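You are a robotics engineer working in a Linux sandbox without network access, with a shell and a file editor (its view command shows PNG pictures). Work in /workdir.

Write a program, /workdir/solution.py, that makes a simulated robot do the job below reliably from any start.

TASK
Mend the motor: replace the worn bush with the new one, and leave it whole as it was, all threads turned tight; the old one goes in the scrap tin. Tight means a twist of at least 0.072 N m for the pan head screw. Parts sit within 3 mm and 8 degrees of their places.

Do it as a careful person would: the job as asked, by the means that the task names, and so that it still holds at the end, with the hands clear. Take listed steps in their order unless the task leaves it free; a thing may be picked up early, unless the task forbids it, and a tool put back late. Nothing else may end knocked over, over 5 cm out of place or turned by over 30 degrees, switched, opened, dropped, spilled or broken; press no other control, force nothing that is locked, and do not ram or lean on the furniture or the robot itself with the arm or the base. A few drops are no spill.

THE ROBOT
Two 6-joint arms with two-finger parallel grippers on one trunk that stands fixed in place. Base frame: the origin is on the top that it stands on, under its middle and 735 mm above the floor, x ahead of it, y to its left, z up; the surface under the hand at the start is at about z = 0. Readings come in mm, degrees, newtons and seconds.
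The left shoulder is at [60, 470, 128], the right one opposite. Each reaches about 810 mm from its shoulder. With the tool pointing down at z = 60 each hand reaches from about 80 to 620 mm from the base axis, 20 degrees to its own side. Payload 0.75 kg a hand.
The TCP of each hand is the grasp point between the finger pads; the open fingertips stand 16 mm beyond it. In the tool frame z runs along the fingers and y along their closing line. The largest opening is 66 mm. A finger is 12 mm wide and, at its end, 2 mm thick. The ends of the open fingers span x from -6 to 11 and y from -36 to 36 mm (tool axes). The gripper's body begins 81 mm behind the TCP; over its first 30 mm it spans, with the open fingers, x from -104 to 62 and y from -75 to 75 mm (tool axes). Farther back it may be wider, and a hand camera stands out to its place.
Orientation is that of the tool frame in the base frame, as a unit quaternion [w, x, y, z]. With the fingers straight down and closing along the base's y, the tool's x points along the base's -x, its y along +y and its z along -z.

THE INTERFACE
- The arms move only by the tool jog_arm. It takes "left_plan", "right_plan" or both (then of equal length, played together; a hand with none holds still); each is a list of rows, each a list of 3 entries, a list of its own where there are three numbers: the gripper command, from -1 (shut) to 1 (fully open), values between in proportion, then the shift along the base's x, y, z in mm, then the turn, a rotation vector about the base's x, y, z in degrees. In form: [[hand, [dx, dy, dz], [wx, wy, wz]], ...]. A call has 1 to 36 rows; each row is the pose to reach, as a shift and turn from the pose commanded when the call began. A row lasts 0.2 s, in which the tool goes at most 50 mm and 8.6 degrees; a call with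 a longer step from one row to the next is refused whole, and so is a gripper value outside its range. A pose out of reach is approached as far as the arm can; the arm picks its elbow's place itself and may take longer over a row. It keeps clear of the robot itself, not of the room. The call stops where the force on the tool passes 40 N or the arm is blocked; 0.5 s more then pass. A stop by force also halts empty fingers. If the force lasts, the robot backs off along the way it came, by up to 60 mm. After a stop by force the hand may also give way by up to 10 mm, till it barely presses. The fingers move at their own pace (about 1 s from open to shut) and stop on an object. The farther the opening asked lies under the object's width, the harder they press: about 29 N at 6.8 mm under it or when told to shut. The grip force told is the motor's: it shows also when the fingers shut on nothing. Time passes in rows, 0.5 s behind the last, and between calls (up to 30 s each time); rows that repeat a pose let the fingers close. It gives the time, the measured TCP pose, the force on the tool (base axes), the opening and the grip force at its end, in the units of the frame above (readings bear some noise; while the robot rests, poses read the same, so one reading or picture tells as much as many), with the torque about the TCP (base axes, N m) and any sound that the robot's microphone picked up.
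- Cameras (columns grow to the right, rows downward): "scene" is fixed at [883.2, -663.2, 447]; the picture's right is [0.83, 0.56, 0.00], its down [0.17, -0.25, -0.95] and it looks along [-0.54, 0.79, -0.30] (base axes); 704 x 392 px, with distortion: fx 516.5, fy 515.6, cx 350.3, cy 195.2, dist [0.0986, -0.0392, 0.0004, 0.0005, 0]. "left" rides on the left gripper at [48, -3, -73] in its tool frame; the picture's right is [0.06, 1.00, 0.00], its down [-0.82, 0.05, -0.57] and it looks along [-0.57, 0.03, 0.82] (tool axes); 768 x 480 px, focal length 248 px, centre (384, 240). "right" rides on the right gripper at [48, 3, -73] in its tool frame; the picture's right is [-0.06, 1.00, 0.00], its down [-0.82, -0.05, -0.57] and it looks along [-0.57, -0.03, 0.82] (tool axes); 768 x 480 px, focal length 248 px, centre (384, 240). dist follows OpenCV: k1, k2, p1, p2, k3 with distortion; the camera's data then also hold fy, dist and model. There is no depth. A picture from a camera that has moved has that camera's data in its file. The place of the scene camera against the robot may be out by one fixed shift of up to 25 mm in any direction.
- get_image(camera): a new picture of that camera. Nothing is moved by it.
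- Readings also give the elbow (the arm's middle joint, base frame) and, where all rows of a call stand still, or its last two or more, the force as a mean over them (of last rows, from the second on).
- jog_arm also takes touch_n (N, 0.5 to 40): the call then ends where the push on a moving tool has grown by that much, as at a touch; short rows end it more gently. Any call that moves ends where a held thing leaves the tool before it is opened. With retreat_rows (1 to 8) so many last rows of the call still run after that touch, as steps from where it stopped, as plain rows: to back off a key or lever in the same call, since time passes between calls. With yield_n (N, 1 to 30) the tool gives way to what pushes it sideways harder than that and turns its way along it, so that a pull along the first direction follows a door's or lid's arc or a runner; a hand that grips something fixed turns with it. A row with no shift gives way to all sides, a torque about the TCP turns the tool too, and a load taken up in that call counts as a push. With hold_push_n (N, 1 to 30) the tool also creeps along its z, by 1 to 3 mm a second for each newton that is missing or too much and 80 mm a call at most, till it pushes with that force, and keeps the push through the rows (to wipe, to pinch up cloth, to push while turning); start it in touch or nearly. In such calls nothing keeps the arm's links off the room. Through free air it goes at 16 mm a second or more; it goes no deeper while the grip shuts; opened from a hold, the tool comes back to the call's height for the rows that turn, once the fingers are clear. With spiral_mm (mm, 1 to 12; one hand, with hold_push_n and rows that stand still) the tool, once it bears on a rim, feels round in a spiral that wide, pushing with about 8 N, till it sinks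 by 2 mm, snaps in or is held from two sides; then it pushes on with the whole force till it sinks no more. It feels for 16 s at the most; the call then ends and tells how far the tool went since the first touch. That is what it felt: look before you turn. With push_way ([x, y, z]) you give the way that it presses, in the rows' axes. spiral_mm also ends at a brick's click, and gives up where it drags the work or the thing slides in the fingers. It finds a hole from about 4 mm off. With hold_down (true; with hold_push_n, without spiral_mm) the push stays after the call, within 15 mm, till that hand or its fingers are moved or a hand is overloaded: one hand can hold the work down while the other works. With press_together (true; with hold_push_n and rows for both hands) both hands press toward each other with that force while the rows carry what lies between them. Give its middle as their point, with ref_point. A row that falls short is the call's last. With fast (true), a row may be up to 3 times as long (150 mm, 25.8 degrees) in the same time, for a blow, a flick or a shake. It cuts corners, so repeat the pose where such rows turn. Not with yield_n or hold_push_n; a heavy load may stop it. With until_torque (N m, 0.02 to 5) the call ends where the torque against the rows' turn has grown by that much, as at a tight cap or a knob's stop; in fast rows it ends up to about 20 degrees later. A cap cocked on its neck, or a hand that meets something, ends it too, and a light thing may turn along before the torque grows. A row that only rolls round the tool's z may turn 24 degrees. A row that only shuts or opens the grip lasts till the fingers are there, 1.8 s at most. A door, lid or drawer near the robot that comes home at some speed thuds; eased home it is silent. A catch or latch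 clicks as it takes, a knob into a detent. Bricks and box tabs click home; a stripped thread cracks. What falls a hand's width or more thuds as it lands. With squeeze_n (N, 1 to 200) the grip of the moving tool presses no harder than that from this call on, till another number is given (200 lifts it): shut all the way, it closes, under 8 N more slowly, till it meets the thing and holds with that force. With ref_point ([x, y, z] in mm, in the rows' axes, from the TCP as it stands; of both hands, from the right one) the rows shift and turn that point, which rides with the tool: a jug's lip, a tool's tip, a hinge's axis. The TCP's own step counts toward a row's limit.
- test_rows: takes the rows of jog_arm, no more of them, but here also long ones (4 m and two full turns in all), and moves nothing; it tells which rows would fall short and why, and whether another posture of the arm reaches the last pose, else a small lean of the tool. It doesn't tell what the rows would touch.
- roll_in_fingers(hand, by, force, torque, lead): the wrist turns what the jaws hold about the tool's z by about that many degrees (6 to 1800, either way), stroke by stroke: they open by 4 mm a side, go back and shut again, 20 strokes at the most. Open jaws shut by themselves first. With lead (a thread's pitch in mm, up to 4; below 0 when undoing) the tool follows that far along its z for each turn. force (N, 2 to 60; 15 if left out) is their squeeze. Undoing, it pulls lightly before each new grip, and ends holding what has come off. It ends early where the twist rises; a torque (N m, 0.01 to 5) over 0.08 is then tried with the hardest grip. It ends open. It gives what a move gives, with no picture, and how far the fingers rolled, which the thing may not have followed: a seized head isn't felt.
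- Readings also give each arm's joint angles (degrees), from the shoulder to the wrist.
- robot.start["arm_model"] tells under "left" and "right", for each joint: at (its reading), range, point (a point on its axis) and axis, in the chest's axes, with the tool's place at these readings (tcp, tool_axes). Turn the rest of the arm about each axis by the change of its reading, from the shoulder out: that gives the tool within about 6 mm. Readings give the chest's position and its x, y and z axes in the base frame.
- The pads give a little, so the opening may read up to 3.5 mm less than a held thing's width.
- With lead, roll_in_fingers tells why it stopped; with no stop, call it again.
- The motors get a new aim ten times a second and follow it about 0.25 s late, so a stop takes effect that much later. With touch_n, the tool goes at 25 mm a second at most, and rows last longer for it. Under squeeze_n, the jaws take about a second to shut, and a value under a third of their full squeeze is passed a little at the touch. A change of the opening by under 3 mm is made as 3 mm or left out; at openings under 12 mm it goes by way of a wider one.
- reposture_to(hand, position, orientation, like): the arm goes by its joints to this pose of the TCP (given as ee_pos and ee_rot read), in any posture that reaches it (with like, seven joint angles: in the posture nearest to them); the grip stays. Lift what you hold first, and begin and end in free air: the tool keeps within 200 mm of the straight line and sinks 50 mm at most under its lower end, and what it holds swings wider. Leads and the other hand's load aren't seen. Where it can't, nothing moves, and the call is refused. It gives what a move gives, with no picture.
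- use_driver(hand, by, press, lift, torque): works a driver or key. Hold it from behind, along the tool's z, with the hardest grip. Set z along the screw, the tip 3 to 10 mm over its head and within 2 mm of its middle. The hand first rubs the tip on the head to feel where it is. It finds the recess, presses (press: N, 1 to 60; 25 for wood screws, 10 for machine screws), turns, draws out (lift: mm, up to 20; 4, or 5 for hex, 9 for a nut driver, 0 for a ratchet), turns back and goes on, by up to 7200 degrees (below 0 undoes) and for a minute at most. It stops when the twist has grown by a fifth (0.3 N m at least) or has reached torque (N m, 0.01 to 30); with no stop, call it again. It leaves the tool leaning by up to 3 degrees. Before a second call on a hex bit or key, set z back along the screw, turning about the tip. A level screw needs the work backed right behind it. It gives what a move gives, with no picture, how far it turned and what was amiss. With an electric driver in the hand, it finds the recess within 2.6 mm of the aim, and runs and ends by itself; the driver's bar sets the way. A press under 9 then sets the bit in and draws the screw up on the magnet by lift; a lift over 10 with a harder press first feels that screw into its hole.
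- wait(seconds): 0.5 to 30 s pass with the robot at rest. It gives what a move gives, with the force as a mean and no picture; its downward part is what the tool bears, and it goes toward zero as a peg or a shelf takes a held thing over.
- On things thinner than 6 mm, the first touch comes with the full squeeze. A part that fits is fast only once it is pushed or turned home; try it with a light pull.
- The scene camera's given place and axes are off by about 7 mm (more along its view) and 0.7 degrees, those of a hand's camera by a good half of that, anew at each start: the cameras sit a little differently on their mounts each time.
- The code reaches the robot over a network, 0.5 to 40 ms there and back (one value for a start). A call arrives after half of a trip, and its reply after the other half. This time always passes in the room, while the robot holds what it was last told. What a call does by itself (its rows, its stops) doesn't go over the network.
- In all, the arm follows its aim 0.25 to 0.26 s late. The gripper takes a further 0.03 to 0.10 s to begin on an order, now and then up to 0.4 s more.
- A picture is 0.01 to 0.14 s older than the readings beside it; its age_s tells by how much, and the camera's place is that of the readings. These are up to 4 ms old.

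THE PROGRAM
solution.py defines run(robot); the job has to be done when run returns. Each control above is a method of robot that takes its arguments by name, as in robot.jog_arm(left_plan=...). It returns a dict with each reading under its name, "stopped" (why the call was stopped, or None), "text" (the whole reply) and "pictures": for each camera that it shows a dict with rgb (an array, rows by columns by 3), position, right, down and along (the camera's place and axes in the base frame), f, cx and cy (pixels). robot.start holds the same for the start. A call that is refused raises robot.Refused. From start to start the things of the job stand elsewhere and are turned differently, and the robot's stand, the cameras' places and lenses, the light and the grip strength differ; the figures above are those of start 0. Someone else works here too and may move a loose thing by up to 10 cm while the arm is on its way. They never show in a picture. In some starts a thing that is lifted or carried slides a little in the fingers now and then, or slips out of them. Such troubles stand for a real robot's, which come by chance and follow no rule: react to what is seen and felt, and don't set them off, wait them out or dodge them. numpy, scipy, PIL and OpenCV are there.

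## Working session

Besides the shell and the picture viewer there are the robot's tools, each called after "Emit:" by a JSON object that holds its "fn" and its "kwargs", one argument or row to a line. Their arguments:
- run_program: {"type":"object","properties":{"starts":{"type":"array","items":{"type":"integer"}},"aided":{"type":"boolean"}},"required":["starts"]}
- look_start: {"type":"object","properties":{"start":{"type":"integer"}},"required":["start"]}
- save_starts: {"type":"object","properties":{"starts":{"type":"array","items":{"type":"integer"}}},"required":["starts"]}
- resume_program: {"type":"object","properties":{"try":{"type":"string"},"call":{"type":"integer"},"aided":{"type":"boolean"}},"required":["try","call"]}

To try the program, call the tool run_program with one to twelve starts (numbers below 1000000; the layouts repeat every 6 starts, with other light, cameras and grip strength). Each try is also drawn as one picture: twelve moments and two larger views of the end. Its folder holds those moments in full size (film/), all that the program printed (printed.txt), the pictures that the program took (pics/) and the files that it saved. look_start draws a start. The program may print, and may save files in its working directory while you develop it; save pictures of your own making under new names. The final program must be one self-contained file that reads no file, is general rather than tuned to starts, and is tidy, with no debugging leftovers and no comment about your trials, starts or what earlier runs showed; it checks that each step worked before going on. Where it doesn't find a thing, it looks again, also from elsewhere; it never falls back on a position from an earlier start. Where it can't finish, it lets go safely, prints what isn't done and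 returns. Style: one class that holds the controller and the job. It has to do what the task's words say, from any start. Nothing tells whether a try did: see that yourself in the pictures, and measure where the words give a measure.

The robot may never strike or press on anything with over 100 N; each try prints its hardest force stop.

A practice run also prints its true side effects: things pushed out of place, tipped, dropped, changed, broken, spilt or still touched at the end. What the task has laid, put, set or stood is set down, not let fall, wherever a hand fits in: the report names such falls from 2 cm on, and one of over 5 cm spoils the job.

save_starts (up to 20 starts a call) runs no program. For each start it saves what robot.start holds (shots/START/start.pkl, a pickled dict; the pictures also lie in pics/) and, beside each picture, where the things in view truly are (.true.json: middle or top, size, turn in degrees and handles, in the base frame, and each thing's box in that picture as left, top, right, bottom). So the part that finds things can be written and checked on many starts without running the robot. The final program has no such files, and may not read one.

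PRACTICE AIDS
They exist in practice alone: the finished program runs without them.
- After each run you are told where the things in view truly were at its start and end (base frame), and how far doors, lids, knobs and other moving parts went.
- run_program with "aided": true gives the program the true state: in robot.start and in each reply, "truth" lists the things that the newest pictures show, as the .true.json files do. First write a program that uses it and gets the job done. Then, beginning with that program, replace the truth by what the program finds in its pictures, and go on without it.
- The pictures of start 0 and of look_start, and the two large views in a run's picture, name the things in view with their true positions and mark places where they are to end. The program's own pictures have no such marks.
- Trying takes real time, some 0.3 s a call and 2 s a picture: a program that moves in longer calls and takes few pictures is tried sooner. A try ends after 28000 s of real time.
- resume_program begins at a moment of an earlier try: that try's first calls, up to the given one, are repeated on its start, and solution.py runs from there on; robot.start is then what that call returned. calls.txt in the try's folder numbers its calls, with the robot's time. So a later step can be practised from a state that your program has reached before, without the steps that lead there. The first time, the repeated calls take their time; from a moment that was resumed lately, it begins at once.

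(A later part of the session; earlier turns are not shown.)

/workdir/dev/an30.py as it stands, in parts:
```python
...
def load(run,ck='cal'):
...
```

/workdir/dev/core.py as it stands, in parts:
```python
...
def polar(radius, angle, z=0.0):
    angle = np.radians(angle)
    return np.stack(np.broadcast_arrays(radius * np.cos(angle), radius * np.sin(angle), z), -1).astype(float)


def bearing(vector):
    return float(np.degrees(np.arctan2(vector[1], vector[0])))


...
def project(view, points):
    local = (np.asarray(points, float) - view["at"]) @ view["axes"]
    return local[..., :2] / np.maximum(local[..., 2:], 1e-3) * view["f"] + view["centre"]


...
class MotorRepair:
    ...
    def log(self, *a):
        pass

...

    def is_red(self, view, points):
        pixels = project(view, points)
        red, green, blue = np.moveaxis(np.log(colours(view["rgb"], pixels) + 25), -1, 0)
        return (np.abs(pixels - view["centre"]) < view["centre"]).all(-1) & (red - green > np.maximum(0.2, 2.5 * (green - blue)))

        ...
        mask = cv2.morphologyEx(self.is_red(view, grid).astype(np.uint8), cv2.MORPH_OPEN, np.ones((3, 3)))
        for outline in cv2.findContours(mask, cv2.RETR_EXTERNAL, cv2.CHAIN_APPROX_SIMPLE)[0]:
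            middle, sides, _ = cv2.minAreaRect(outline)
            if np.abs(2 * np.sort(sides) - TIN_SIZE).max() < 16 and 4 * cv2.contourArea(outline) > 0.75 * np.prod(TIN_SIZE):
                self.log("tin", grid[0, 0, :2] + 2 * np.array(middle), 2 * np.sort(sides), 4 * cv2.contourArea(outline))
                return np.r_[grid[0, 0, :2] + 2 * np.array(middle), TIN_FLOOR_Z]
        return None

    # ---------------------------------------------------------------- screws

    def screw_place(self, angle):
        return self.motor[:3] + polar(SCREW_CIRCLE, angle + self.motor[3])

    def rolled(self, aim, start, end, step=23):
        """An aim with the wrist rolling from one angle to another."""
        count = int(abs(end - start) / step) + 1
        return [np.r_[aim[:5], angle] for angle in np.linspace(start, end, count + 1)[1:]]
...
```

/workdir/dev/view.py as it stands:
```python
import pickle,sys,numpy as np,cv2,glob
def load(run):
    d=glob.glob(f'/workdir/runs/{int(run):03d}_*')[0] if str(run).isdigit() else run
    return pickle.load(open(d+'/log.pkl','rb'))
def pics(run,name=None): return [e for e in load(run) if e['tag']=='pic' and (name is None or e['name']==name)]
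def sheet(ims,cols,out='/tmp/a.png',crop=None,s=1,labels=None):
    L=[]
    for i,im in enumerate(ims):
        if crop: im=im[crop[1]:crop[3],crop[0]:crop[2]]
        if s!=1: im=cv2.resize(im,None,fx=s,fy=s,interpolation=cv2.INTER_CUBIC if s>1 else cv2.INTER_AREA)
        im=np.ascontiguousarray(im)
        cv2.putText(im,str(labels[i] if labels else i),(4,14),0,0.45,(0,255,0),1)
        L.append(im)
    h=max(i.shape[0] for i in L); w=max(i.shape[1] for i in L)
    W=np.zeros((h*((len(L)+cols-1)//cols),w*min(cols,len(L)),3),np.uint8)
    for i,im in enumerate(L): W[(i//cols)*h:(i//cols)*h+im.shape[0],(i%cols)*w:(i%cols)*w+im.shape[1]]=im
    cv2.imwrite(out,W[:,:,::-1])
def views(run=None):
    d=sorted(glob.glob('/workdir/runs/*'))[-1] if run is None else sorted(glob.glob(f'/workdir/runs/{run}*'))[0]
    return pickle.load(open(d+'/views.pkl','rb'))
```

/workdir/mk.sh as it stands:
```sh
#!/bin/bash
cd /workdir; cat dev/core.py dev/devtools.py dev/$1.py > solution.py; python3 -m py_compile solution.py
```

```bash
cd /workdir && grep -l "left the tool" runs/*/log.txt | while read f; do echo $f $(grep -c "left the tool" $f); grep -B2 -A1 "left the tool" $f | cut -c1-170 | head -8; done; ls -d runs/05[0-7]* | wc -l; grep -h "HEARD" runs/05[2-7]*/log.txt | sed 's/^\[[^]]*\]//' | sort | uniq -c
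```

```text
runs/020_start0/log.txt 1
[63 157s] 6 285 top 3.0 P [0.29 3.41 4.57] 5.5 0.1
[64 160s] 6 285 top 3.0 P [2.66 1.44 4.7 ] 7.4 7.3
[65 162s] STOP stopped in row 4 (right hand): the held thing left the tool; the commanded pose is now the measured one
[65 162s] 7 332 top 3.0 P [-0.7   1.7   6.15] 5.0 0.1
runs/022_start0/log.txt 2
[228 472s]  0 0 top 2.5   [-0.67  1.64  5.27] 0.0 20.2
[229 475s]  0 0 top 2.5 T [-0.01  1.42  2.33] 7.4 29.0
[232 487s] STOP stopped in row 7 (right hand): the held thing left the tool; the commanded pose is now the measured one
[238 491s] view 1 right tip [393.81 -17.77 138.87] gap 19.0
--
[300 720s]  5 800 top 5.4 T [ 0.78 -0.86  2.09] 8.0 20.3
[301 725s]    6 960 top 5.1   [ 1.98 -2.8   3.3 ] 8.0 20.0
[302 730s] STOP stopped in row 20 (right hand): the held thing left the tool; the commanded pose is now the measured one
runs/023_start0/log.txt 1
[388 842s] view 3 right tip [399.13 -73.5  117.49] gap 7.6
[388 842s] grip 5.5 tau -0.030 lag 0.38 gap 7.6 20.5 z 2.5  [([405.0, -76.0, 110.0], -88.0, 0)]
[393 848s] STOP stopped in row 7 (right hand): the held thing left the tool; the commanded pose is now the measured one
[395 849s] view 4 right tip [402.74 -71.58 119.08] gap 5.3
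runs/030_start0/log.txt 1
[586 1046s] settled 9 [-0.06  0.01 -0.15 -0.48  1.22  0.08]
[587 1048s] threading [ 0.98 -0.85  0.  ] [ 1.44  1.   -7.04] [2.5, 3.2, 10.5]
[588 1050s] STOP stopped in row 6 (right hand): the held thing left the tool; the commanded pose is now the measured one
[589 1051s] near seat [ 0.94  0.39 10.86] [0.5, 0.2, 0.2]
runs/032_start0/log.txt 2
[690 1191s] threading 0.8 [-1.01  1.78 -4.4 ] [5.8, 5.1, 1.0] 19.0
[691 1194s] threading 1.2 [ 0.92  0.74 -7.46] [2.3, 4.7, 0.9] 19.0
[692 1196s] STOP stopped in row 6 (right hand): the held thing left the tool; the commanded pose is now the measured one
[694 1199s] STOP stopped in row 4 (right hand): the held thing left the tool; the commanded pose is now the measured one
[695 1200s] seated [0.05 0.68 0.72] [-0.1, 0.6, -1.3]
runs/037_start8/log.txt 1
[94 144s] miss 456 top 3.0 [-0.1   2.62  6.2 ] 6.1 0.0
[96 152s] miss 608 top 3.3 [-0.08  2.91  6.01] 6.1 0.1
[99 161s] STOP stopped in row 4 (right hand): the held thing left the tool; the commanded pose is now the measured one
[106 166s] view 20 right tip [412.   -71.21 138.29] gap 19.3
runs/040_start3/log.txt 1
[197 392s] > torque 0.09 False 53.43 1.12 7.4 [(110.0, 60.0)]
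[198 396s] >    46 top 2.5 [-0.37  0.33  2.49] 7.4 33.4
[199 399s] STOP stopped in row 7 (right hand): the held thing left the tool; the commanded pose is now the measured one
[201 400s] > torque 0.09 True 53.63 1.0 0.0 [(110.0, 60.0)]
runs/041_start3/log.txt 4
[265 686s] screw 135 [414.23 -22.27 115.  ] 6.5 87.65 [-0.8 -0.4  1.5]
[266 689s] miss 0 top 2.5 [-0.1   1.3   5.09] 5.4 0.1
[268 697s] STOP stopped in row 16 (right hand): the held thing left the tool; the commanded pose is now the measured one
[275 703s] view 24 right tip [411.89 -20.94 138.91] gap 19.2
--
[338 877s] settled 0 [-0.32 -0.7   1.01 -0.2   0.19 -0.22]
[339 878s] settled 0 [-0.17 -0.61  0.17 -0.12 -0.08  0.17]
[340 880s] STOP stopped in row 1 (right hand): the held thing left the tool; the commanded pose is now the measured one
runs/041_start8/log.txt 1
[127 261s] settled 0 [ 0.07  1.08  1.45  0.37 -0.03  0.04]
[128 262s] screw 45 [461.1  -20.24 115.  ] 11.75 4.22 [-0.32  0.55  4.49]
[129 266s] STOP stopped in row 9 (right hand): the held thing left the tool; the commanded pose is now the measured one
[136 271s] view 21 right tip [459.03 -23.72 144.4 ] gap 19.1
runs/050_start32/log.txt 7
[191 490s] settled 0 [ 0.14 -1.13  2.13 -0.21  0.01 -0.32]
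[192 490s] screw 315 [462.75 -71.73 115.  ] 5.25 -83.72 [0.47 1.03 4.23]
[194 496s] STOP stopped in row 3 (right hand): the held thing left the tool; the commanded pose is now the measured one
[195 496s] torque 0.04 True -21.9 2.52 0.0
[196 501s] miss 90 top 2.5 [-1.24  1.06  5.96] 0.0 25.9
[198 504s] STOP stopped in row 3 (right hand): the held thing left the tool; the commanded pose is now the measured one
[199 505s] torque 0.04 True -16.18 2.26 0.0
[201 511s] STOP stopped in row 4 (right hand): the held thing left the tool; the commanded pose is now the measured one
runs/050_start33/log.txt 17
[207 506s] screw 315 [466.14 -71.11 115.  ] 6.25 -83.78 [0.23 0.03 3.17]
[208 509s] miss 0 top 2.5 [-0.21  0.25  5.  ] 0.0 4.8
[209 509s] STOP stopped in row 1 (right hand): the held thing left the tool; the commanded pose is now the measured one
[216 515s] view 22 right tip [464.74 -71.53 135.9 ] gap 19.1
--
[218 517s] settled 0 [ 1.15  0.3   2.95  0.02 -0.07  0.02]
[219 518s] screw 315 [465.96 -71.06 115.  ] 6.0 -84.09 [-1.39 -0.68  1.06]
[221 522s] STOP stopped in row 4 (right hand): the held thing left the tool; the commanded pose is now the measured one
runs/050_start34/log.txt 5
[201 502s] screw 315 [457.22 -76.86 115.  ] 3.5 -84.86 [0.86 0.3  2.24]
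[202 505s] miss 0 top 2.5 [2.02 0.83 4.41] 5.0 0.1
[206 521s] STOP stopped in row 16 (right hand): the held thing left the tool; the commanded pose is now the measured one
[213 527s] view 21 right tip [456.06 -75.83 139.38] gap 19.2
--
[216 530s] settled 1 [-0.61 -0.13  1.07  0.02  0.21 -0.1 ]
[217 531s] screw 315 [456.79 -77.29 115.  ] 3.25 -85.34 [0.25 0.34 4.85]
[226 568s] STOP stopped in row 7 (right hand): the held thing left the tool; the commanded pose is now the measured one
runs/050_start36/log.txt 2
[204 504s] screw 315 [457.64 -74.   115.  ] 4.0 -85.66 [ 0.04 -0.33  0.65]
[208 520s] miss 270 top 2.8 [-0.6   1.97  5.07] 5.4 0.3
[214 546s] STOP stopped in row 16 (right hand): the held thing left the tool; the commanded pose is now the measured one
[221 552s] view 21 right tip [456.41 -72.67 139.26] gap 18.8
--
[253 664s] settled 0 [-0.15  0.73  1.32  0.19  0.1   0.16]
[254 665s] screw 135 [406.7 -24.9 115. ] 5.0 90.96 [0.2  0.34 3.1 ]
[256 670s] STOP stopped in row 3 (right hand): the held thing left the tool; the commanded pose is now the measured one
runs/050_start37/log.txt 2
[203 511s] settled 0 [-0.5  -0.26 -2.88  0.13  0.19 -0.18]
[204 512s] screw 315 [459.41 -65.89 115.  ] 6.0 -83.47 [0.74 0.85 2.2 ]
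[206 517s] STOP stopped in row 5 (right hand): the held thing left the tool; the commanded pose is now the measured one
[213 522s] view 21 right tip [457.76 -67.14 138.72] gap 18.6
--
[215 524s] settled 0 [-0.7   0.54 -2.01 -0.07  0.18  0.07]
[216 526s] screw 315 [459.5  -65.43 115.  ] 6.0 -83.66 [ 1.01 -0.66  3.12]
[218 530s] STOP stopped in row 5 (right hand): the held thing left the tool; the commanded pose is now the measured one
runs/050_start38/log.txt 2
[242 642s] settled 1 [-0.75  0.36  1.17  0.27 -0.26  0.11]
[243 643s] screw 135 [411.12 -22.45 115.  ] 6.25 88.06 [-1.75  1.78  2.8 ]
[244 645s] STOP stopped in row 10 (right hand): the held thing left the tool; the commanded pose is now the measured one
[251 651s] view 22 right tip [407.88 -19.54 139.08] gap 18.9
[255 655s] settled 2 [-0.23  1.09  0.67  0.03  0.06  0.05]
[256 656s] screw 135 [411.12 -22.45 115.  ] 6.0 88.68 [ 0.54 -0.93  1.53]
[257 659s] STOP stopped in row 8 (right hand): the held thing left the tool; the commanded pose is now the measured one
[264 665s] view 23 right tip [408.97 -20.2  139.59] gap 18.9
runs/050_start39/log.txt 12
[124 261s] settled 1 [-0.32 -0.62  0.34  0.15  0.21 -0.15]
[125 262s] screw 45 [463.92 -19.91 115.  ] 12.5 3.21 [-0.09 -0.31  2.1 ]
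[127 266s] STOP stopped in row 3 (right hand): the held thing left the tool; the commanded pose is now the measured one
[134 271s] view 20 right tip [463.5  -23.25 142.78] gap 18.6
--
[1017 1642s] settled 0 [ 0.09  0.47 -1.52 -0.08  0.49  0.08]
[1018 1644s] screw 225 [414.78 -72.8  115.  ] 0.0 2.48 [0.61 0.08 0.31]
[1041 1746s] STOP stopped in row 6 (right hand): the held thing left the tool; the commanded pose is now the measured one
runs/050_start40/log.txt 4
[238 541s] miss 180 top 2.7 [1.06 0.84 8.13] 5.1 0.0
[246 574s] miss 810 top 3.8 [0.11 0.4  9.15] 5.3 0.1
[248 578s] STOP stopped in row 5 (right hand): the held thing left the tool; the commanded pose is now the measured one
[255 583s] view 22 right tip [453.08 -76.75 139.65] gap 18.6
--
[258 586s] settled 1 [ 0.61 -0.61 -0.47 -0.34  0.23 -0.19]
[259 587s] screw 315 [456.88 -77.79 115.  ] 3.25 -85.95 [-0.97  0.3   0.43]
[263 604s] STOP stopped in row 16 (right hand): the held thing left the tool; the commanded pose is now the measured one
runs/050_start41/log.txt 9
[252 666s] settled 0 [ 0.13 -0.39 -2.83 -0.18  0.08 -0.08]
[253 668s] screw 135 [404.8  -24.78 115.  ] 4.5 92.01 [-0.93  0.67  0.71]
[265 720s] STOP stopped in row 16 (right hand): the held thing left the tool; the commanded pose is now the measured one
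[272 725s] view 23 right tip [401.56 -21.71 139.3 ] gap 18.5
--
[714 1425s] screw 45 [455.28 -24.47 115.  ] 10.25 3.27 [1.32 1.61 8.07]
[745 1541s] miss 1320 top 4.2 [ 0.56 -0.46  6.18] 5.9 0.1
[747 1548s] STOP stopped in row 12 (right hand): the held thing left the tool; the commanded pose is now the measured one
runs/050_start42/log.txt 5
[194 484s] screw 315 [457.56 -74.31 115.  ] 3.75 -85.18 [0.48 0.25 0.94]
[195 487s] miss 0 top 2.5 [ 0.24 -0.45  4.92] 0.0 25.5
[197 492s] STOP stopped in row 5 (right hand): the held thing left the tool; the commanded pose is now the measured one
[198 492s] torque 0.04 True -30.39 2.58 0.0
[200 499s] STOP stopped in row 4 (right hand): the held thing left the tool; the commanded pose is now the measured one
[201 500s] torque 0.04 True -26.99 2.78 0.0
--
[247 662s] settled 1 [-0.5   0.01  1.03  0.02  0.41  0.12]
runs/052_start3/log.txt 17
[956 1767s] miss 1144 top 4.5 [0.1  1.99 6.6 ] 5.8 1.3
[960 1780s] miss 1276 top 4.3 [-0.51  2.68  7.37] 5.0 0.1
[967 1805s] STOP stopped in row 12 (right hand): the held thing left the tool; the commanded pose is now the measured one
[974 1811s] view 27 right tip [462.13 -20.08 142.13] gap 19.0
--
[1000 1883s] screw 45 [465.58 -19.23 115.  ] 12.75 2.94 [0.27 0.88 3.25]
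[1002 1889s] torque 0.07 False 53.61 1.12 7.5
[1004 1894s] STOP stopped in row 3 (right hand): the held thing left the tool; the commanded pose is now the measured one
runs/055_start33/log.txt 1
[289 424s] STOP stopped in row 6 (right hand): the torque grew by the amount asked; the commanded pose is now the measured one
[290 424s] torque 0.07 True 13.65 [ 0.18 -1.77  0.93] 7.6
[293 434s] STOP stopped in row 12 (right hand): the held thing left the tool; the commanded pose is now the measured one
[294 435s] torque 0.07 True 39.85 [ 3.88 -6.79  3.3 ] 0.0
runs/055_start8/log.txt 1
[257 405s] STOP stopped in row 4 (right hand): the torque grew by the amount asked; the commanded pose is now the measured one
[258 406s] torque 0.05 True 7.44 [-0.19 -0.63  0.69] 7.5
[261 412s] STOP stopped in row 2 (right hand): the held thing left the tool; the commanded pose is now the measured one
[262 413s] torque 0.05 True 2.67 [-0.07 -1.16  3.61] 0.0
runs/056_start1/log.txt 18
[537 1068s] settled 4 [ 0.04  0.34 -0.06  0.05 -0.14  0.11]
[538 1069s] screw 315 [457.77 -65.57 115.  ] 5.75 -85.18 [-0.22 -0.5   6.66]
[540 1074s] STOP stopped in row 6 (right hand): the held thing left the tool; the commanded pose is now the measured one
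[561 1118s] view 27 right tip [406.42 -13.49 174.69] gap 19.0
--
[1239 2166s] settled 0 [-0.79 -0.66  1.43 -0.02  0.26 -0.14]
[1240 2168s] screw 315 [459.29 -67.12 115.  ] 5.25 -84.51 [ 0.95 -0.25  6.81]
[1286 2285s] STOP stopped in row 6 (right hand): the held thing left the tool; the commanded pose is now the measured one
runs/056_start12/log.txt 69
[305 570s] settled 0 [ 0.06  0.99 -1.09  0.06  0.01 -0.19]
[306 571s] screw 315 [457.24 -73.32 115.  ] 4.0 -85.22 [0.73 1.06 1.09]
[320 606s] STOP stopped in row 6 (right hand): the held thing left the tool; the commanded pose is now the measured one
[370 725s] CHECKPOINT u315 call 370
--
[1152 1938s] screw 315 [458.26 -74.47 115.  ] 4.0 -86.65 [1.28 0.22 4.4 ]
[1191 2036s] miss risen 1.2 [ 2.3  -3.07  4.97] 6.2 0.0
[1193 2041s] STOP stopped in row 5 (right hand): the held thing left the tool; the commanded pose is now the measured one
runs/056_start14/log.txt 2
[327 629s] settled 2 [-0.36 -0.08  1.07  0.27 -0.23  0.16]
[328 630s] screw 315 [462.63 -71.71 115.  ] 5.25 -84.12 [0.12 0.59 1.19]
[336 651s] STOP stopped in row 3 (right hand): the held thing left the tool; the commanded pose is now the measured one
[342 665s] miss risen 1.8 [-0.28 -5.42  0.95] 5.2 1.7
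[343 667s] STOP stopped in row 6 (right hand): the held thing left the tool; the commanded pose is now the measured one
[344 668s] miss risen 1.8 [ 0.09 -7.14  0.77] 6.1 0.1
runs/056_start18/log.txt 13
[302 574s] settled 1 [-0.61 -0.05 -0.98  0.05 -0.17  0.08]
[303 575s] screw 315 [457.29 -73.44 115.  ] 4.0 -85.2 [ 1.5  -0.88  1.04]
[328 639s] STOP stopped in row 10 (right hand): the held thing left the tool; the commanded pose is now the measured one
[329 640s] miss risen 2.4 [ 0.93 -7.83  1.13] 5.9 0.3
--
[894 1448s] settled 1 [ 0.77 -0.05 -0.82  0.06 -0.16 -0.16]
[895 1449s] screw 225 [406.22 -74.52 115.  ] 0.0 3.16 [ 1.29 -0.42  1.67]
[912 1493s] STOP stopped in row 10 (right hand): the held thing left the tool; the commanded pose is now the measured one
runs/056_start22/log.txt 4
[1244 2102s] miss risen 0.8 [ 0.57 -0.69  5.17] 5.2 0.0
[1249 2115s] miss risen 0.4 [ 0.3  -1.62  4.62] 4.8 0.0
[1251 2119s] STOP stopped in row 5 (right hand): the held thing left the tool; the commanded pose is now the measured one
[1263 2140s] settled 0 [-0.45  0.9  -0.46 -0.16  0.07  0.38]
--
[1281 2172s] STOP stopped in row 7 (right hand): the torque grew by the amount asked; the commanded pose is now the measured one
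[1282 2172s] torque 0.07 True 18.18 [-0.39 -1.45  1.87] 7.3
[1285 2179s] STOP stopped in row 4 (right hand): the held thing left the tool; the commanded pose is now the measured one
runs/056_start29/log.txt 12
[446 854s] screw 135 [404.03 -23.3  115.  ] 4.75 90.68 [-0.13 -0.92  0.68]
[447 857s] miss risen 0.0 [0.43 1.16 4.45] 5.0 0.0
[452 872s] STOP stopped in row 12 (right hand): the held thing left the tool; the commanded pose is now the measured one
[453 873s] miss risen 0.4 [-1.27  1.37  4.88] 6.0 0.0
--
[1207 1910s] STOP stopped in row 5 (right hand): the torque grew by the amount asked; the commanded pose is now the measured one
[1208 1911s] torque 0.07 True 8.83 [0.51 0.63 0.07] 7.8
[1211 1919s] STOP stopped in row 4 (right hand): the held thing left the tool; the commanded pose is now the measured one
runs/056_start33/log.txt 4
[308 576s] screw 315 [465.62 -71.63 115.  ] 5.75 -83.62 [-0.51 -1.61  2.48]
[311 584s] miss risen 0.2 [-0.67 -4.73  1.34] 6.1 3.4
[313 588s] STOP stopped in row 4 (right hand): the held thing left the tool; the commanded pose is now the measured one
[317 596s] miss risen 0.6 [ 5.62 -7.66  1.45] 5.0 0.1
--
[326 605s] settled 0 [ 0.2  -1.07 -0.53 -0.23  0.09  0.18]
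[327 606s] screw 315 [465.69 -70.7  115.  ] 6.0 -84.39 [-0.46  1.62  3.14]
[335 627s] STOP stopped in row 4 (right hand): the held thing left the tool; the commanded pose is now the measured one
runs/056_start35/log.txt 11
[383 774s] settled 2 [ 0.63 -0.84 -1.65  0.02  0.38  0.13]
[384 775s] screw 135 [404.47 -23.5  115.  ] 4.75 90.5 [-0.02 -0.56  1.23]
[386 780s] STOP stopped in row 5 (right hand): the held thing left the tool; the commanded pose is now the measured one
[387 781s] torque 0.05 True -12.59 [0.06 0.31 4.62] 0.0
--
[868 1471s] screw 225 [404.85 -75.02 115.  ] 0.0 3.08 [1.35 0.14 2.69]
[909 1575s] miss risen 1.0 [-0.79  0.65  4.59] 5.4 1.0
[915 1590s] STOP stopped in row 6 (right hand): the held thing left the tool; the commanded pose is now the measured one
runs/056_start39/log.txt 10
[1117 1898s] settled 0 [ 0.82  0.86  0.82  0.35  0.   -0.03]
[1118 1900s] screw 315 [467.32 -71.96 115.  ] 5.75 -84.04 [-1.16 -0.46  5.8 ]
[1170 2031s] STOP stopped in row 6 (right hand): the held thing left the tool; the commanded pose is now the measured one
[1173 2037s] STOP stopped in row 6 (right hand): the held thing left the tool; the commanded pose is now the measured one
[1175 2041s] STOP stopped in row 10 (right hand): the held thing left the tool; the commanded pose is now the measured one
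[1176 2042s] miss risen 0.0 [-0.8  -0.9   4.08] 5.1 0.1
--
[1191 2068s] STOP stopped in row 7 (right hand): the torque grew by the amount asked; the commanded pose is now the measured one
runs/056_start4/log.txt 12
[930 1505s] screw 225 [407.38 -77.67 115.  ] 0.0 4.59 [0.76 1.18 1.17]
[951 1560s] miss risen 3.0 [-0.59 -0.6   6.42] 5.9 0.1
[955 1570s] STOP stopped in row 6 (right hand): the held thing left the tool; the commanded pose is now the measured one
[978 1626s] STOP stopped in row 6 (right hand): the held thing left the tool; the commanded pose is now the measured one
[987 1647s] STOP stopped in row 6 (right hand): the held thing left the tool; the commanded pose is now the measured one
[990 1653s] STOP stopped in row 6 (right hand): the held thing left the tool; the commanded pose is now the measured one
[993 1659s] STOP stopped in row 6 (right hand): the held thing left the tool; the commanded pose is now the measured one
[996 1665s] STOP stopped in row 6 (right hand): the held thing left the tool; the commanded pose is now the measured one
runs/057_start100/log.txt 13
[937 1609s] settled 4 [-0.07 -0.49  1.03 -0.17  0.73 -0.03]
[938 1610s] screw 45 [454.15 -27.94 115.  ] 9.5 2.99 [-1.29 -0.16  1.76]
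[992 1724s] STOP stopped in row 4 (right hand): the held thing left the tool; the commanded pose is now the measured one
[1000 1740s] miss risen 2.1 [ 0.52 -1.17  2.57] 6.7 22.9
[1002 1744s] STOP stopped in row 3 (right hand): the held thing left the tool; the commanded pose is now the measured one
[1007 1753s] STOP stopped in row 4 (right hand): the held thing left the tool; the commanded pose is now the measured one
[1023 1787s] STOP stopped in row 8 (right hand): the held thing left the tool; the commanded pose is now the measured one
[1024 1788s] miss risen 1.1 [ 2.07 -1.74  7.36] 4.6 0.0
runs/057_start102/log.txt 1
[384 746s] settled 0 [ 0.57  0.41 -0.46 -0.08  0.08 -0.06]
[385 747s] screw 135 [407.61 -23.54 115.  ] 5.0 90.04 [-0.36 -0.01  1.17]
[389 756s] STOP stopped in row 5 (right hand): the held thing left the tool; the commanded pose is now the measured one
[449 900s] CHECKPOINT u135 call 449
runs/057_start103/log.txt 10
[316 604s] settled 2 [ 0.31  0.81 -0.23  0.47 -0.14  0.02]
[317 605s] screw 315 [460.32 -66.27 115.  ] 5.75 -83.73 [-0.42  1.07  3.83]
[321 615s] STOP stopped in row 6 (right hand): the held thing left the tool; the commanded pose is now the measured one
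[341 665s] miss risen 2.8 [-0.73 -5.66  1.38] 6.4 22.6
[351 689s] STOP stopped in row 4 (right hand): the held thing left the tool; the commanded pose is now the measured one
[353 693s] miss risen 3.8 [-0.62 -5.    1.25] 6.4 21.8
[355 697s] STOP stopped in row 6 (right hand): the held thing left the tool; the commanded pose is now the measured one
[373 741s] miss risen 5.0 [-0.85 -6.66  1.58] 6.4 3.4
runs/057_start104/log.txt 1
[394 806s] settled 0 [-0.19  1.16 -1.02  0.06 -0.09 -0.26]
[395 807s] screw 135 [412.74 -22.16 115.  ] 6.25 88.84 [-0.23 -0.02  1.7 ]
[445 937s] STOP stopped in row 6 (right hand): the held thing left the tool; the commanded pose is now the measured one
[459 967s] CHECKPOINT u135 call 459
runs/057_start105/log.txt 3
[317 592s] settled 1 [-0.11  0.61  1.83  0.33 -0.16  0.  ]
[318 592s] screw 315 [465.89 -71.28 115.  ] 6.0 -84.38 [-0.15 -0.08  1.1 ]
[321 600s] STOP stopped in row 10 (right hand): the held thing left the tool; the commanded pose is now the measured one
[322 601s] miss risen 0.6 [ 4.16 -7.86  1.58] 5.1 0.1
--
[331 610s] settled 0 [-0.06  0.22 -0.52  0.02  0.32 -0.17]
[332 611s] screw 315 [465.89 -71.28 115.  ] 6.0 -84.38 [-0.96  1.27  4.03]
[345 645s] STOP stopped in row 10 (right hand): the held thing left the tool; the commanded pose is now the measured one
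runs/057_start106/log.txt 9
[297 562s] settled 0 [-0.01  0.79 -2.05 -0.1   0.1   0.21]
[298 564s] screw 315 [457.32 -76.65 115.  ] 3.25 -85.66 [-0.03 -0.34  0.17]
[305 581s] STOP stopped in row 10 (right hand): the held thing left the tool; the commanded pose is now the measured one
[306 582s] miss risen 0.6 [-1.47  0.64  4.73] 5.0 0.1
--
[942 1584s] screw 45 [456.68 -25.99 115.  ] 10.0 2.57 [0.7  0.18 1.71]
[1019 1747s] miss risen 1.3 [ 0.08 -0.57  4.29] 5.2 0.1
[1020 1750s] STOP stopped in row 8 (right hand): the held thing left the tool; the commanded pose is now the measured one
runs/057_start107/log.txt 2
[1075 1946s] screw 315 [455.46 -73.9  115.  ] 3.25 -85.28 [-0.12  0.59  5.15]
[1110 2036s] miss risen 1.6 [ 1.1  -1.61  5.29] 5.2 0.1
[1124 2071s] STOP stopped in row 5 (right hand): the held thing left the tool; the commanded pose is now the measured one
[1127 2078s] STOP stopped in row 6 (right hand): the held thing left the tool; the commanded pose is now the measured one
[1136 2089s] settled 1 [-0.21  0.13 -0.04  0.12 -0.29 -0.14]
runs/057_start14/log.txt 9
[981 1697s] settled 3 [-0.12 -0.09  0.43  0.03  0.02 -0.01]
[982 1698s] screw 45 [461.51 -20.96 115.  ] 11.5 2.84 [-0.14 -0.7   2.05]
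[1074 1900s] STOP stopped in row 4 (right hand): the held thing left the tool; the commanded pose is now the measured one
[1079 1912s] STOP stopped in row 4 (right hand): the held thing left the tool; the commanded pose is now the measured one
[1093 1937s] settled 0 [-0.17  0.78  1.46  0.13 -0.19  0.33]
--
[1131 2006s] settled 0 [ 0.83  0.71  0.67  0.04 -0.09 -0.05]
[1132 2008s] screw 315 [462.95 -72.51 115.  ] 5.0 -84.19 [0.69 0.06 5.63]
runs/057_start25/log.txt 16
[302 580s] screw 315 [461.18 -65.37 115.  ] 6.0 -83.51 [-0.25  0.46  1.3 ]
[343 684s] miss risen 4.0 [-0.3  -4.84  1.85] 6.1 3.6
[353 708s] STOP stopped in row 6 (right hand): the held thing left the tool; the commanded pose is now the measured one
[367 737s] CHECKPOINT u315 call 367
--
[828 1397s] settled 3 [-0.38 -0.67 -0.05  0.14  0.74 -0.11]
[829 1399s] screw 225 [409.7  -68.33 115.  ] 0.0 2.09 [ 1.68 -1.    2.19]
[853 1459s] STOP stopped in row 6 (right hand): the held thing left the tool; the commanded pose is now the measured one
runs/057_start33/log.txt 12
[311 584s] settled 1 [-1.04 -0.45 -2.21  0.01  0.44 -0.03]
[312 586s] screw 315 [466.41 -70.29 115.  ] 6.25 -83.46 [ 2.89 -0.68  4.87]
[314 590s] STOP stopped in row 4 (right hand): the held thing left the tool; the commanded pose is now the measured one
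[330 629s] miss risen 1.6 [ 0.12 -5.62  1.63] 7.2 1.7
--
[339 638s] settled 0 [ 0.4  -0.24 -0.95 -0.11  0.11  0.08]
[340 639s] screw 315 [465.9  -70.14 115.  ] 6.0 -84.27 [-0.21  0.87  4.31]
[346 654s] STOP stopped in row 5 (right hand): the held thing left the tool; the commanded pose is now the measured one
runs/057_start8/log.txt 7
[324 641s] settled 1 [ 0.73 -0.84  0.6  -0.28 -0.19 -0.03]
[325 642s] screw 315 [462.74 -70.54 115.  ] 5.5 -83.69 [-0.75  0.57  2.64]
[369 759s] STOP stopped in row 6 (right hand): the held thing left the tool; the commanded pose is now the measured one
[379 779s] CHECKPOINT u315 call 379
--
[1131 2040s] screw 315 [463.05 -71.17 115.  ] 5.5 -84.09 [-0.41 -0.9   6.33]
[1166 2132s] miss risen 1.6 [ 1.44 -2.53  5.15] 4.8 0.1
[1182 2173s] STOP stopped in row 3 (right hand): the held thing left the tool; the commanded pose is now the measured one
47
     24  HEARD  pop pop
     20  HEARD  snap snap
      1  HEARD  thud thud
      1  HEARD  thud, thud, thud, thud thud, thud, thud, thud
```

```bash
cd /workdir && python3 - <<'E'
import sys; sys.path.insert(0,'dev')
from view import *
V=views('057_start104')
ids=[v for v in V if v['n'] in (616,642,673,699)]
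W=views('057_start105')
w=[v for v in W if v['n'] in (516,535)]
print([(v['id'],v['n']) for v in ids+w])
sheet([ids[0]['rgb'],ids[2]['rgb']]+[v['rgb'] for v in w],2)
E
```

```text
[(41, 616), (45, 642), (49, 673), (53, 699), (29, 516), (31, 535)]
```

View /tmp/a.png

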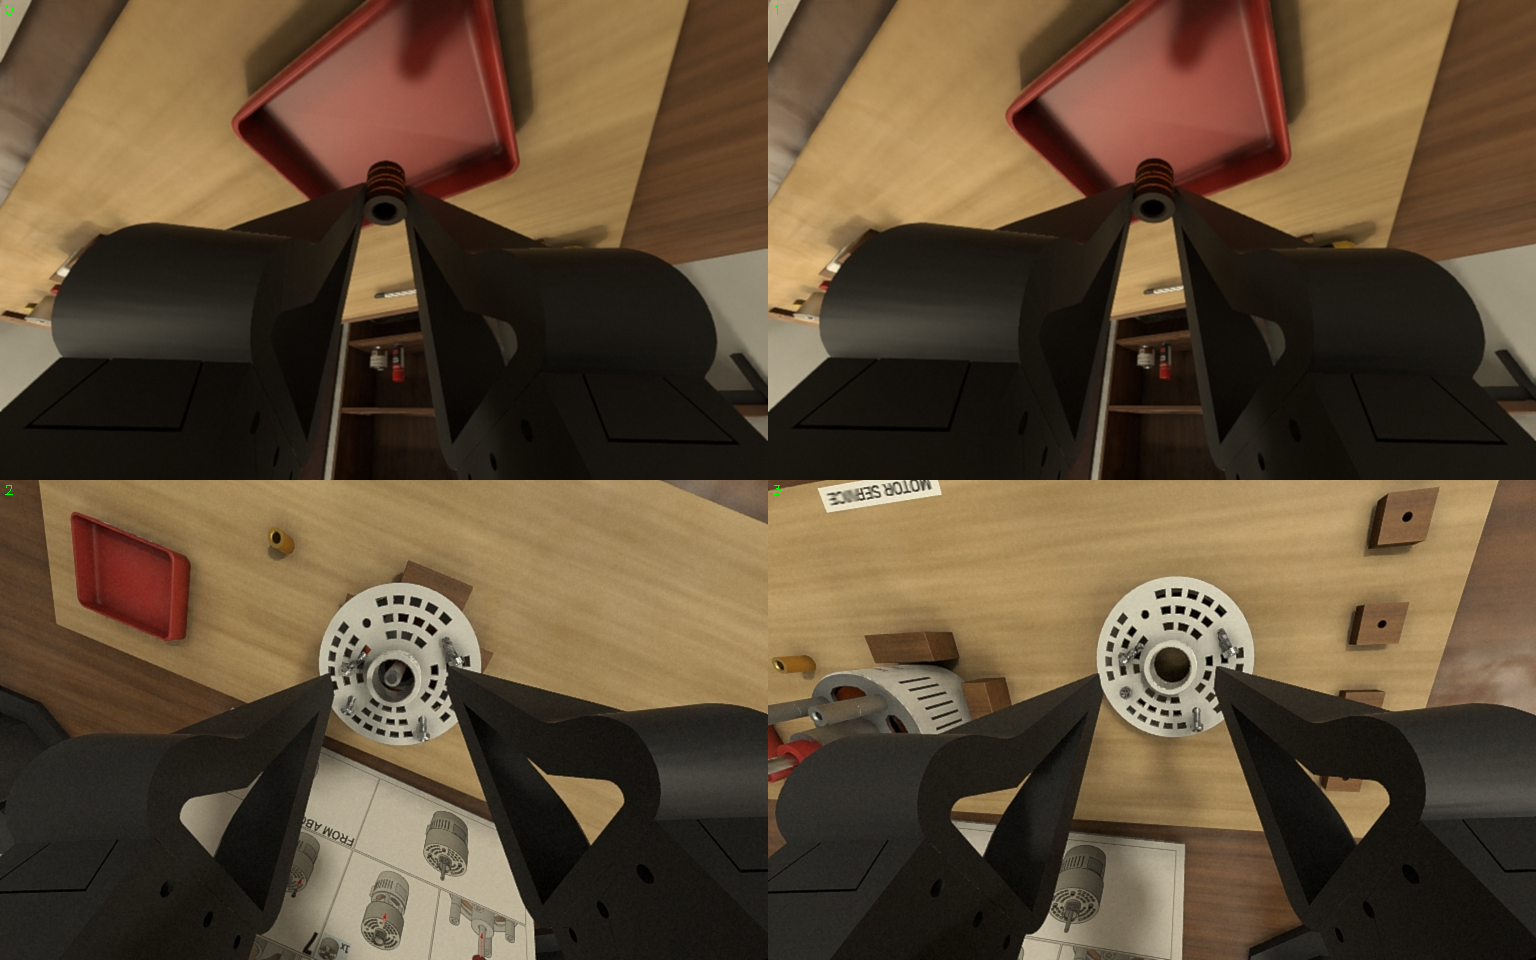

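```bash
cd /workdir
python3 - <<'E'
p='dev/core.py'; s=open(p).read()
old=s[s.index("    def is_red(self, view, points):"):s.index("    # ---------------------------------------------------------------- screws")]
new='''    def red_patch(self, view):
        """The convex outline of the picture's largest red patch, which bridges the glare on the tin's floor."""
        red, green, blue = np.moveaxis(np.log(cv2.GaussianBlur(view["rgb"], (0, 0), 1) + 25), -1, 0)
        mask = cv2.morphologyEx((red - green > np.maximum(0.2, 2.5 * (green - blue))).astype(np.uint8), cv2.MORPH_OPEN, np.ones((5, 5)))
        outlines = cv2.findContours(mask, cv2.RETR_EXTERNAL, cv2.CHAIN_APPROX_SIMPLE)[0]
        return max(map(cv2.convexHull, outlines), key=cv2.contourArea, default=np.zeros((3, 1, 2), np.int32))

''' + old
s=s.replace(old,new)
open('/tmp/core_t.py','w').write(s)
E
cat > /tmp/t.py <<'E'
import sys,glob,re,pickle; sys.path[:0]=['/tmp','dev']
from core_t import *
m=MotorRepair.__new__(MotorRepair)
for d in sorted(glob.glob('runs/05[67]_*')):
    L=open(d+'/log.txt').read()
    ns=re.findall(r'\] tin \[\s*([\d.]+)\s+([\d.]+)\s*\](?:.|\n)*?\[(\d+) \d+s\] over tin ([\d.]+)',L)
    if not ns: continue
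    V=pickle.load(open(d+'/views.pkl','rb'))
    for x,y,n,sh in ns:
        v=[v for v in V if v['n']==int(n)][0]; v=dict(v,rgb=v['rgb'].astype(np.float32)); tin=np.array([float(x),float(y),16])
        hull=m.red_patch(v)
        out=[]
        for sft in [(0,0),(20,0),(-20,0),(0,20),(0,-20),(35,0),(-35,0),(0,35),(0,-35)]:
            t=tin+[*sft,0]
            px=project(v,t+polar(30,bearing(v['at']-t)+np.arange(-100,101,10)))
            out.append(round(np.mean([cv2.pointPolygonTest(hull,tuple(map(float,q)),False)>0 for q in px]),2))
        print(d[5:],sh,*out)
E
python3 /tmp/t.py
```

```text
056_start1 1.0 1.0 1.0 0.62 1.0 1.0 1.0 0.38 0.76 1.0
056_start12 1.0 1.0 1.0 0.62 1.0 1.0 1.0 0.33 0.57 1.0
056_start18 1.0 1.0 1.0 0.62 1.0 1.0 1.0 0.38 0.57 1.0
056_start22 1.0 1.0 1.0 0.62 1.0 1.0 1.0 0.43 0.71 1.0
056_start29 1.0 1.0 1.0 0.57 1.0 1.0 1.0 0.38 0.76 1.0
056_start35 1.0 1.0 1.0 0.62 1.0 1.0 1.0 0.38 0.71 1.0
056_start39 1.0 1.0 1.0 0.67 1.0 1.0 1.0 0.38 0.71 1.0
056_start4 1.0 1.0 1.0 0.62 1.0 1.0 1.0 0.38 0.76 1.0
057_start100 1.0 1.0 1.0 0.57 1.0 1.0 1.0 0.33 0.52 1.0
057_start101 1.0 1.0 1.0 0.62 1.0 1.0 1.0 0.38 0.71 1.0
057_start102 1.0 1.0 1.0 0.67 1.0 1.0 1.0 0.43 0.71 1.0
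057_start103 1.0 1.0 1.0 0.57 1.0 1.0 1.0 0.33 0.57 1.0
057_start104 0.71 1.0 1.0 0.62 1.0 1.0 1.0 0.38 0.71 1.0
057_start104 0.81 1.0 1.0 0.62 1.0 1.0 1.0 0.33 0.67 1.0
057_start104 0.9 1.0 1.0 0.57 1.0 1.0 1.0 0.38 0.62 1.0
057_start104 0.86 1.0 1.0 0.62 1.0 1.0 1.0 0.33 0.67 1.0
057_start105 1.0 1.0 1.0 0.62 1.0 1.0 1.0 0.38 0.71 1.0
057_start106 1.0 1.0 1.0 0.62 1.0 1.0 1.0 0.38 0.76 1.0
057_start107 1.0 1.0 1.0 0.57 1.0 1.0 1.0 0.38 0.71 1.0
057_start14 1.0 1.0 1.0 0.57 1.0 1.0 1.0 0.38 0.62 1.0
057_start25 1.0 1.0 1.0 0.62 1.0 1.0 1.0 0.43 0.71 1.0
057_start33 1.0 1.0 1.0 0.62 1.0 1.0 1.0 0.33 0.57 1.0
057_start8 1.0 1.0 1.0 0.57 1.0 1.0 1.0 0.38 0.71 1.0
```

```bash
cd /workdir && sed -i 's/out.append(round(np.mean(\[cv2.pointPolygonTest(hull,tuple(map(float,q)),False)>0 for q in px\]),2))/out.append((round(float(np.mean([cv2.pointPolygonTest(hull,tuple(map(float,q)),False)>0 for q in px])),1),round(np.linalg.norm((on_level(v,hull[:,0],32.)-t)[:,:2],axis=1).max())))/' /tmp/t.py && python3 /tmp/t.py | cut -c1-150 | head -24
```

```text
056_start1 1.0 (1.0, 71) (1.0, 81) (0.6, 91) (1.0, 85) (1.0, 86) (1.0, 93) (0.4, 106) (0.8, 98) (1.0, 99)
056_start12 1.0 (1.0, 69) (1.0, 82) (0.6, 89) (1.0, 85) (1.0, 84) (1.0, 94) (0.3, 104) (0.6, 98) (1.0, 98)
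056_start18 1.0 (1.0, 68) (1.0, 81) (0.6, 82) (1.0, 85) (1.0, 85) (1.0, 93) (0.4, 94) (0.6, 98) (1.0, 98)
056_start22 1.0 (1.0, 69) (1.0, 81) (0.6, 83) (1.0, 84) (1.0, 85) (1.0, 92) (0.4, 95) (0.7, 97) (1.0, 99)
056_start29 1.0 (1.0, 70) (1.0, 80) (0.6, 85) (1.0, 84) (1.0, 86) (1.0, 92) (0.4, 100) (0.8, 97) (1.0, 99)
056_start35 1.0 (1.0, 69) (1.0, 82) (0.6, 89) (1.0, 85) (1.0, 85) (1.0, 93) (0.4, 104) (0.7, 98) (1.0, 98)
056_start39 1.0 (1.0, 75) (1.0, 82) (0.7, 95) (1.0, 85) (1.0, 84) (1.0, 94) (0.4, 110) (0.7, 98) (1.0, 98)
056_start4 1.0 (1.0, 79) (1.0, 80) (0.6, 99) (1.0, 84) (1.0, 86) (1.0, 92) (0.4, 114) (0.8, 97) (1.0, 100)
057_start100 1.0 (1.0, 69) (1.0, 83) (0.6, 82) (1.0, 86) (1.0, 84) (1.0, 95) (0.3, 94) (0.5, 99) (1.0, 98)
057_start101 1.0 (1.0, 68) (1.0, 81) (0.6, 82) (1.0, 84) (1.0, 85) (1.0, 93) (0.4, 94) (0.7, 98) (1.0, 99)
057_start102 1.0 (1.0, 92) (1.0, 82) (0.7, 112) (1.0, 95) (1.0, 94) (1.0, 94) (0.4, 127) (0.7, 100) (1.0, 98)
057_start103 1.0 (1.0, 69) (1.0, 81) (0.6, 83) (1.0, 84) (1.0, 86) (1.0, 92) (0.3, 95) (0.6, 98) (1.0, 99)
057_start104 0.71 (1.0, 68) (1.0, 82) (0.6, 83) (1.0, 86) (1.0, 84) (1.0, 94) (0.4, 95) (0.7, 99) (1.0, 98)
057_start104 0.81 (1.0, 69) (1.0, 81) (0.6, 83) (1.0, 85) (1.0, 85) (1.0, 93) (0.3, 95) (0.7, 98) (1.0, 99)
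057_start104 0.9 (1.0, 69) (1.0, 81) (0.6, 83) (1.0, 84) (1.0, 86) (1.0, 93) (0.4, 95) (0.6, 97) (1.0, 99)
057_start104 0.86 (1.0, 68) (1.0, 82) (0.6, 82) (1.0, 85) (1.0, 85) (1.0, 94) (0.3, 94) (0.7, 99) (1.0, 98)
057_start105 1.0 (1.0, 68) (1.0, 81) (0.6, 81) (1.0, 85) (1.0, 84) (1.0, 93) (0.4, 93) (0.7, 98) (1.0, 97)
057_start106 1.0 (1.0, 69) (1.0, 81) (0.6, 83) (1.0, 84) (1.0, 86) (1.0, 93) (0.4, 96) (0.8, 98) (1.0, 99)
057_start107 1.0 (1.0, 68) (1.0, 81) (0.6, 82) (1.0, 85) (1.0, 84) (1.0, 93) (0.4, 95) (0.7, 99) (1.0, 97)
057_start14 1.0 (1.0, 70) (1.0, 82) (0.6, 87) (1.0, 85) (1.0, 86) (1.0, 94) (0.4, 102) (0.6, 99) (1.0, 100)
057_start25 1.0 (1.0, 79) (1.0, 81) (0.6, 99) (1.0, 85) (1.0, 85) (1.0, 93) (0.4, 114) (0.7, 99) (1.0, 98)
057_start33 1.0 (1.0, 72) (1.0, 82) (0.6, 92) (1.0, 85) (1.0, 84) (1.0, 94) (0.3, 107) (0.6, 99) (1.0, 97)
057_start8 1.0 (1.0, 69) (1.0, 82) (0.6, 83) (1.0, 86) (1.0, 86) (1.0, 93) (0.4, 96) (0.7, 99) (1.0, 99)
```

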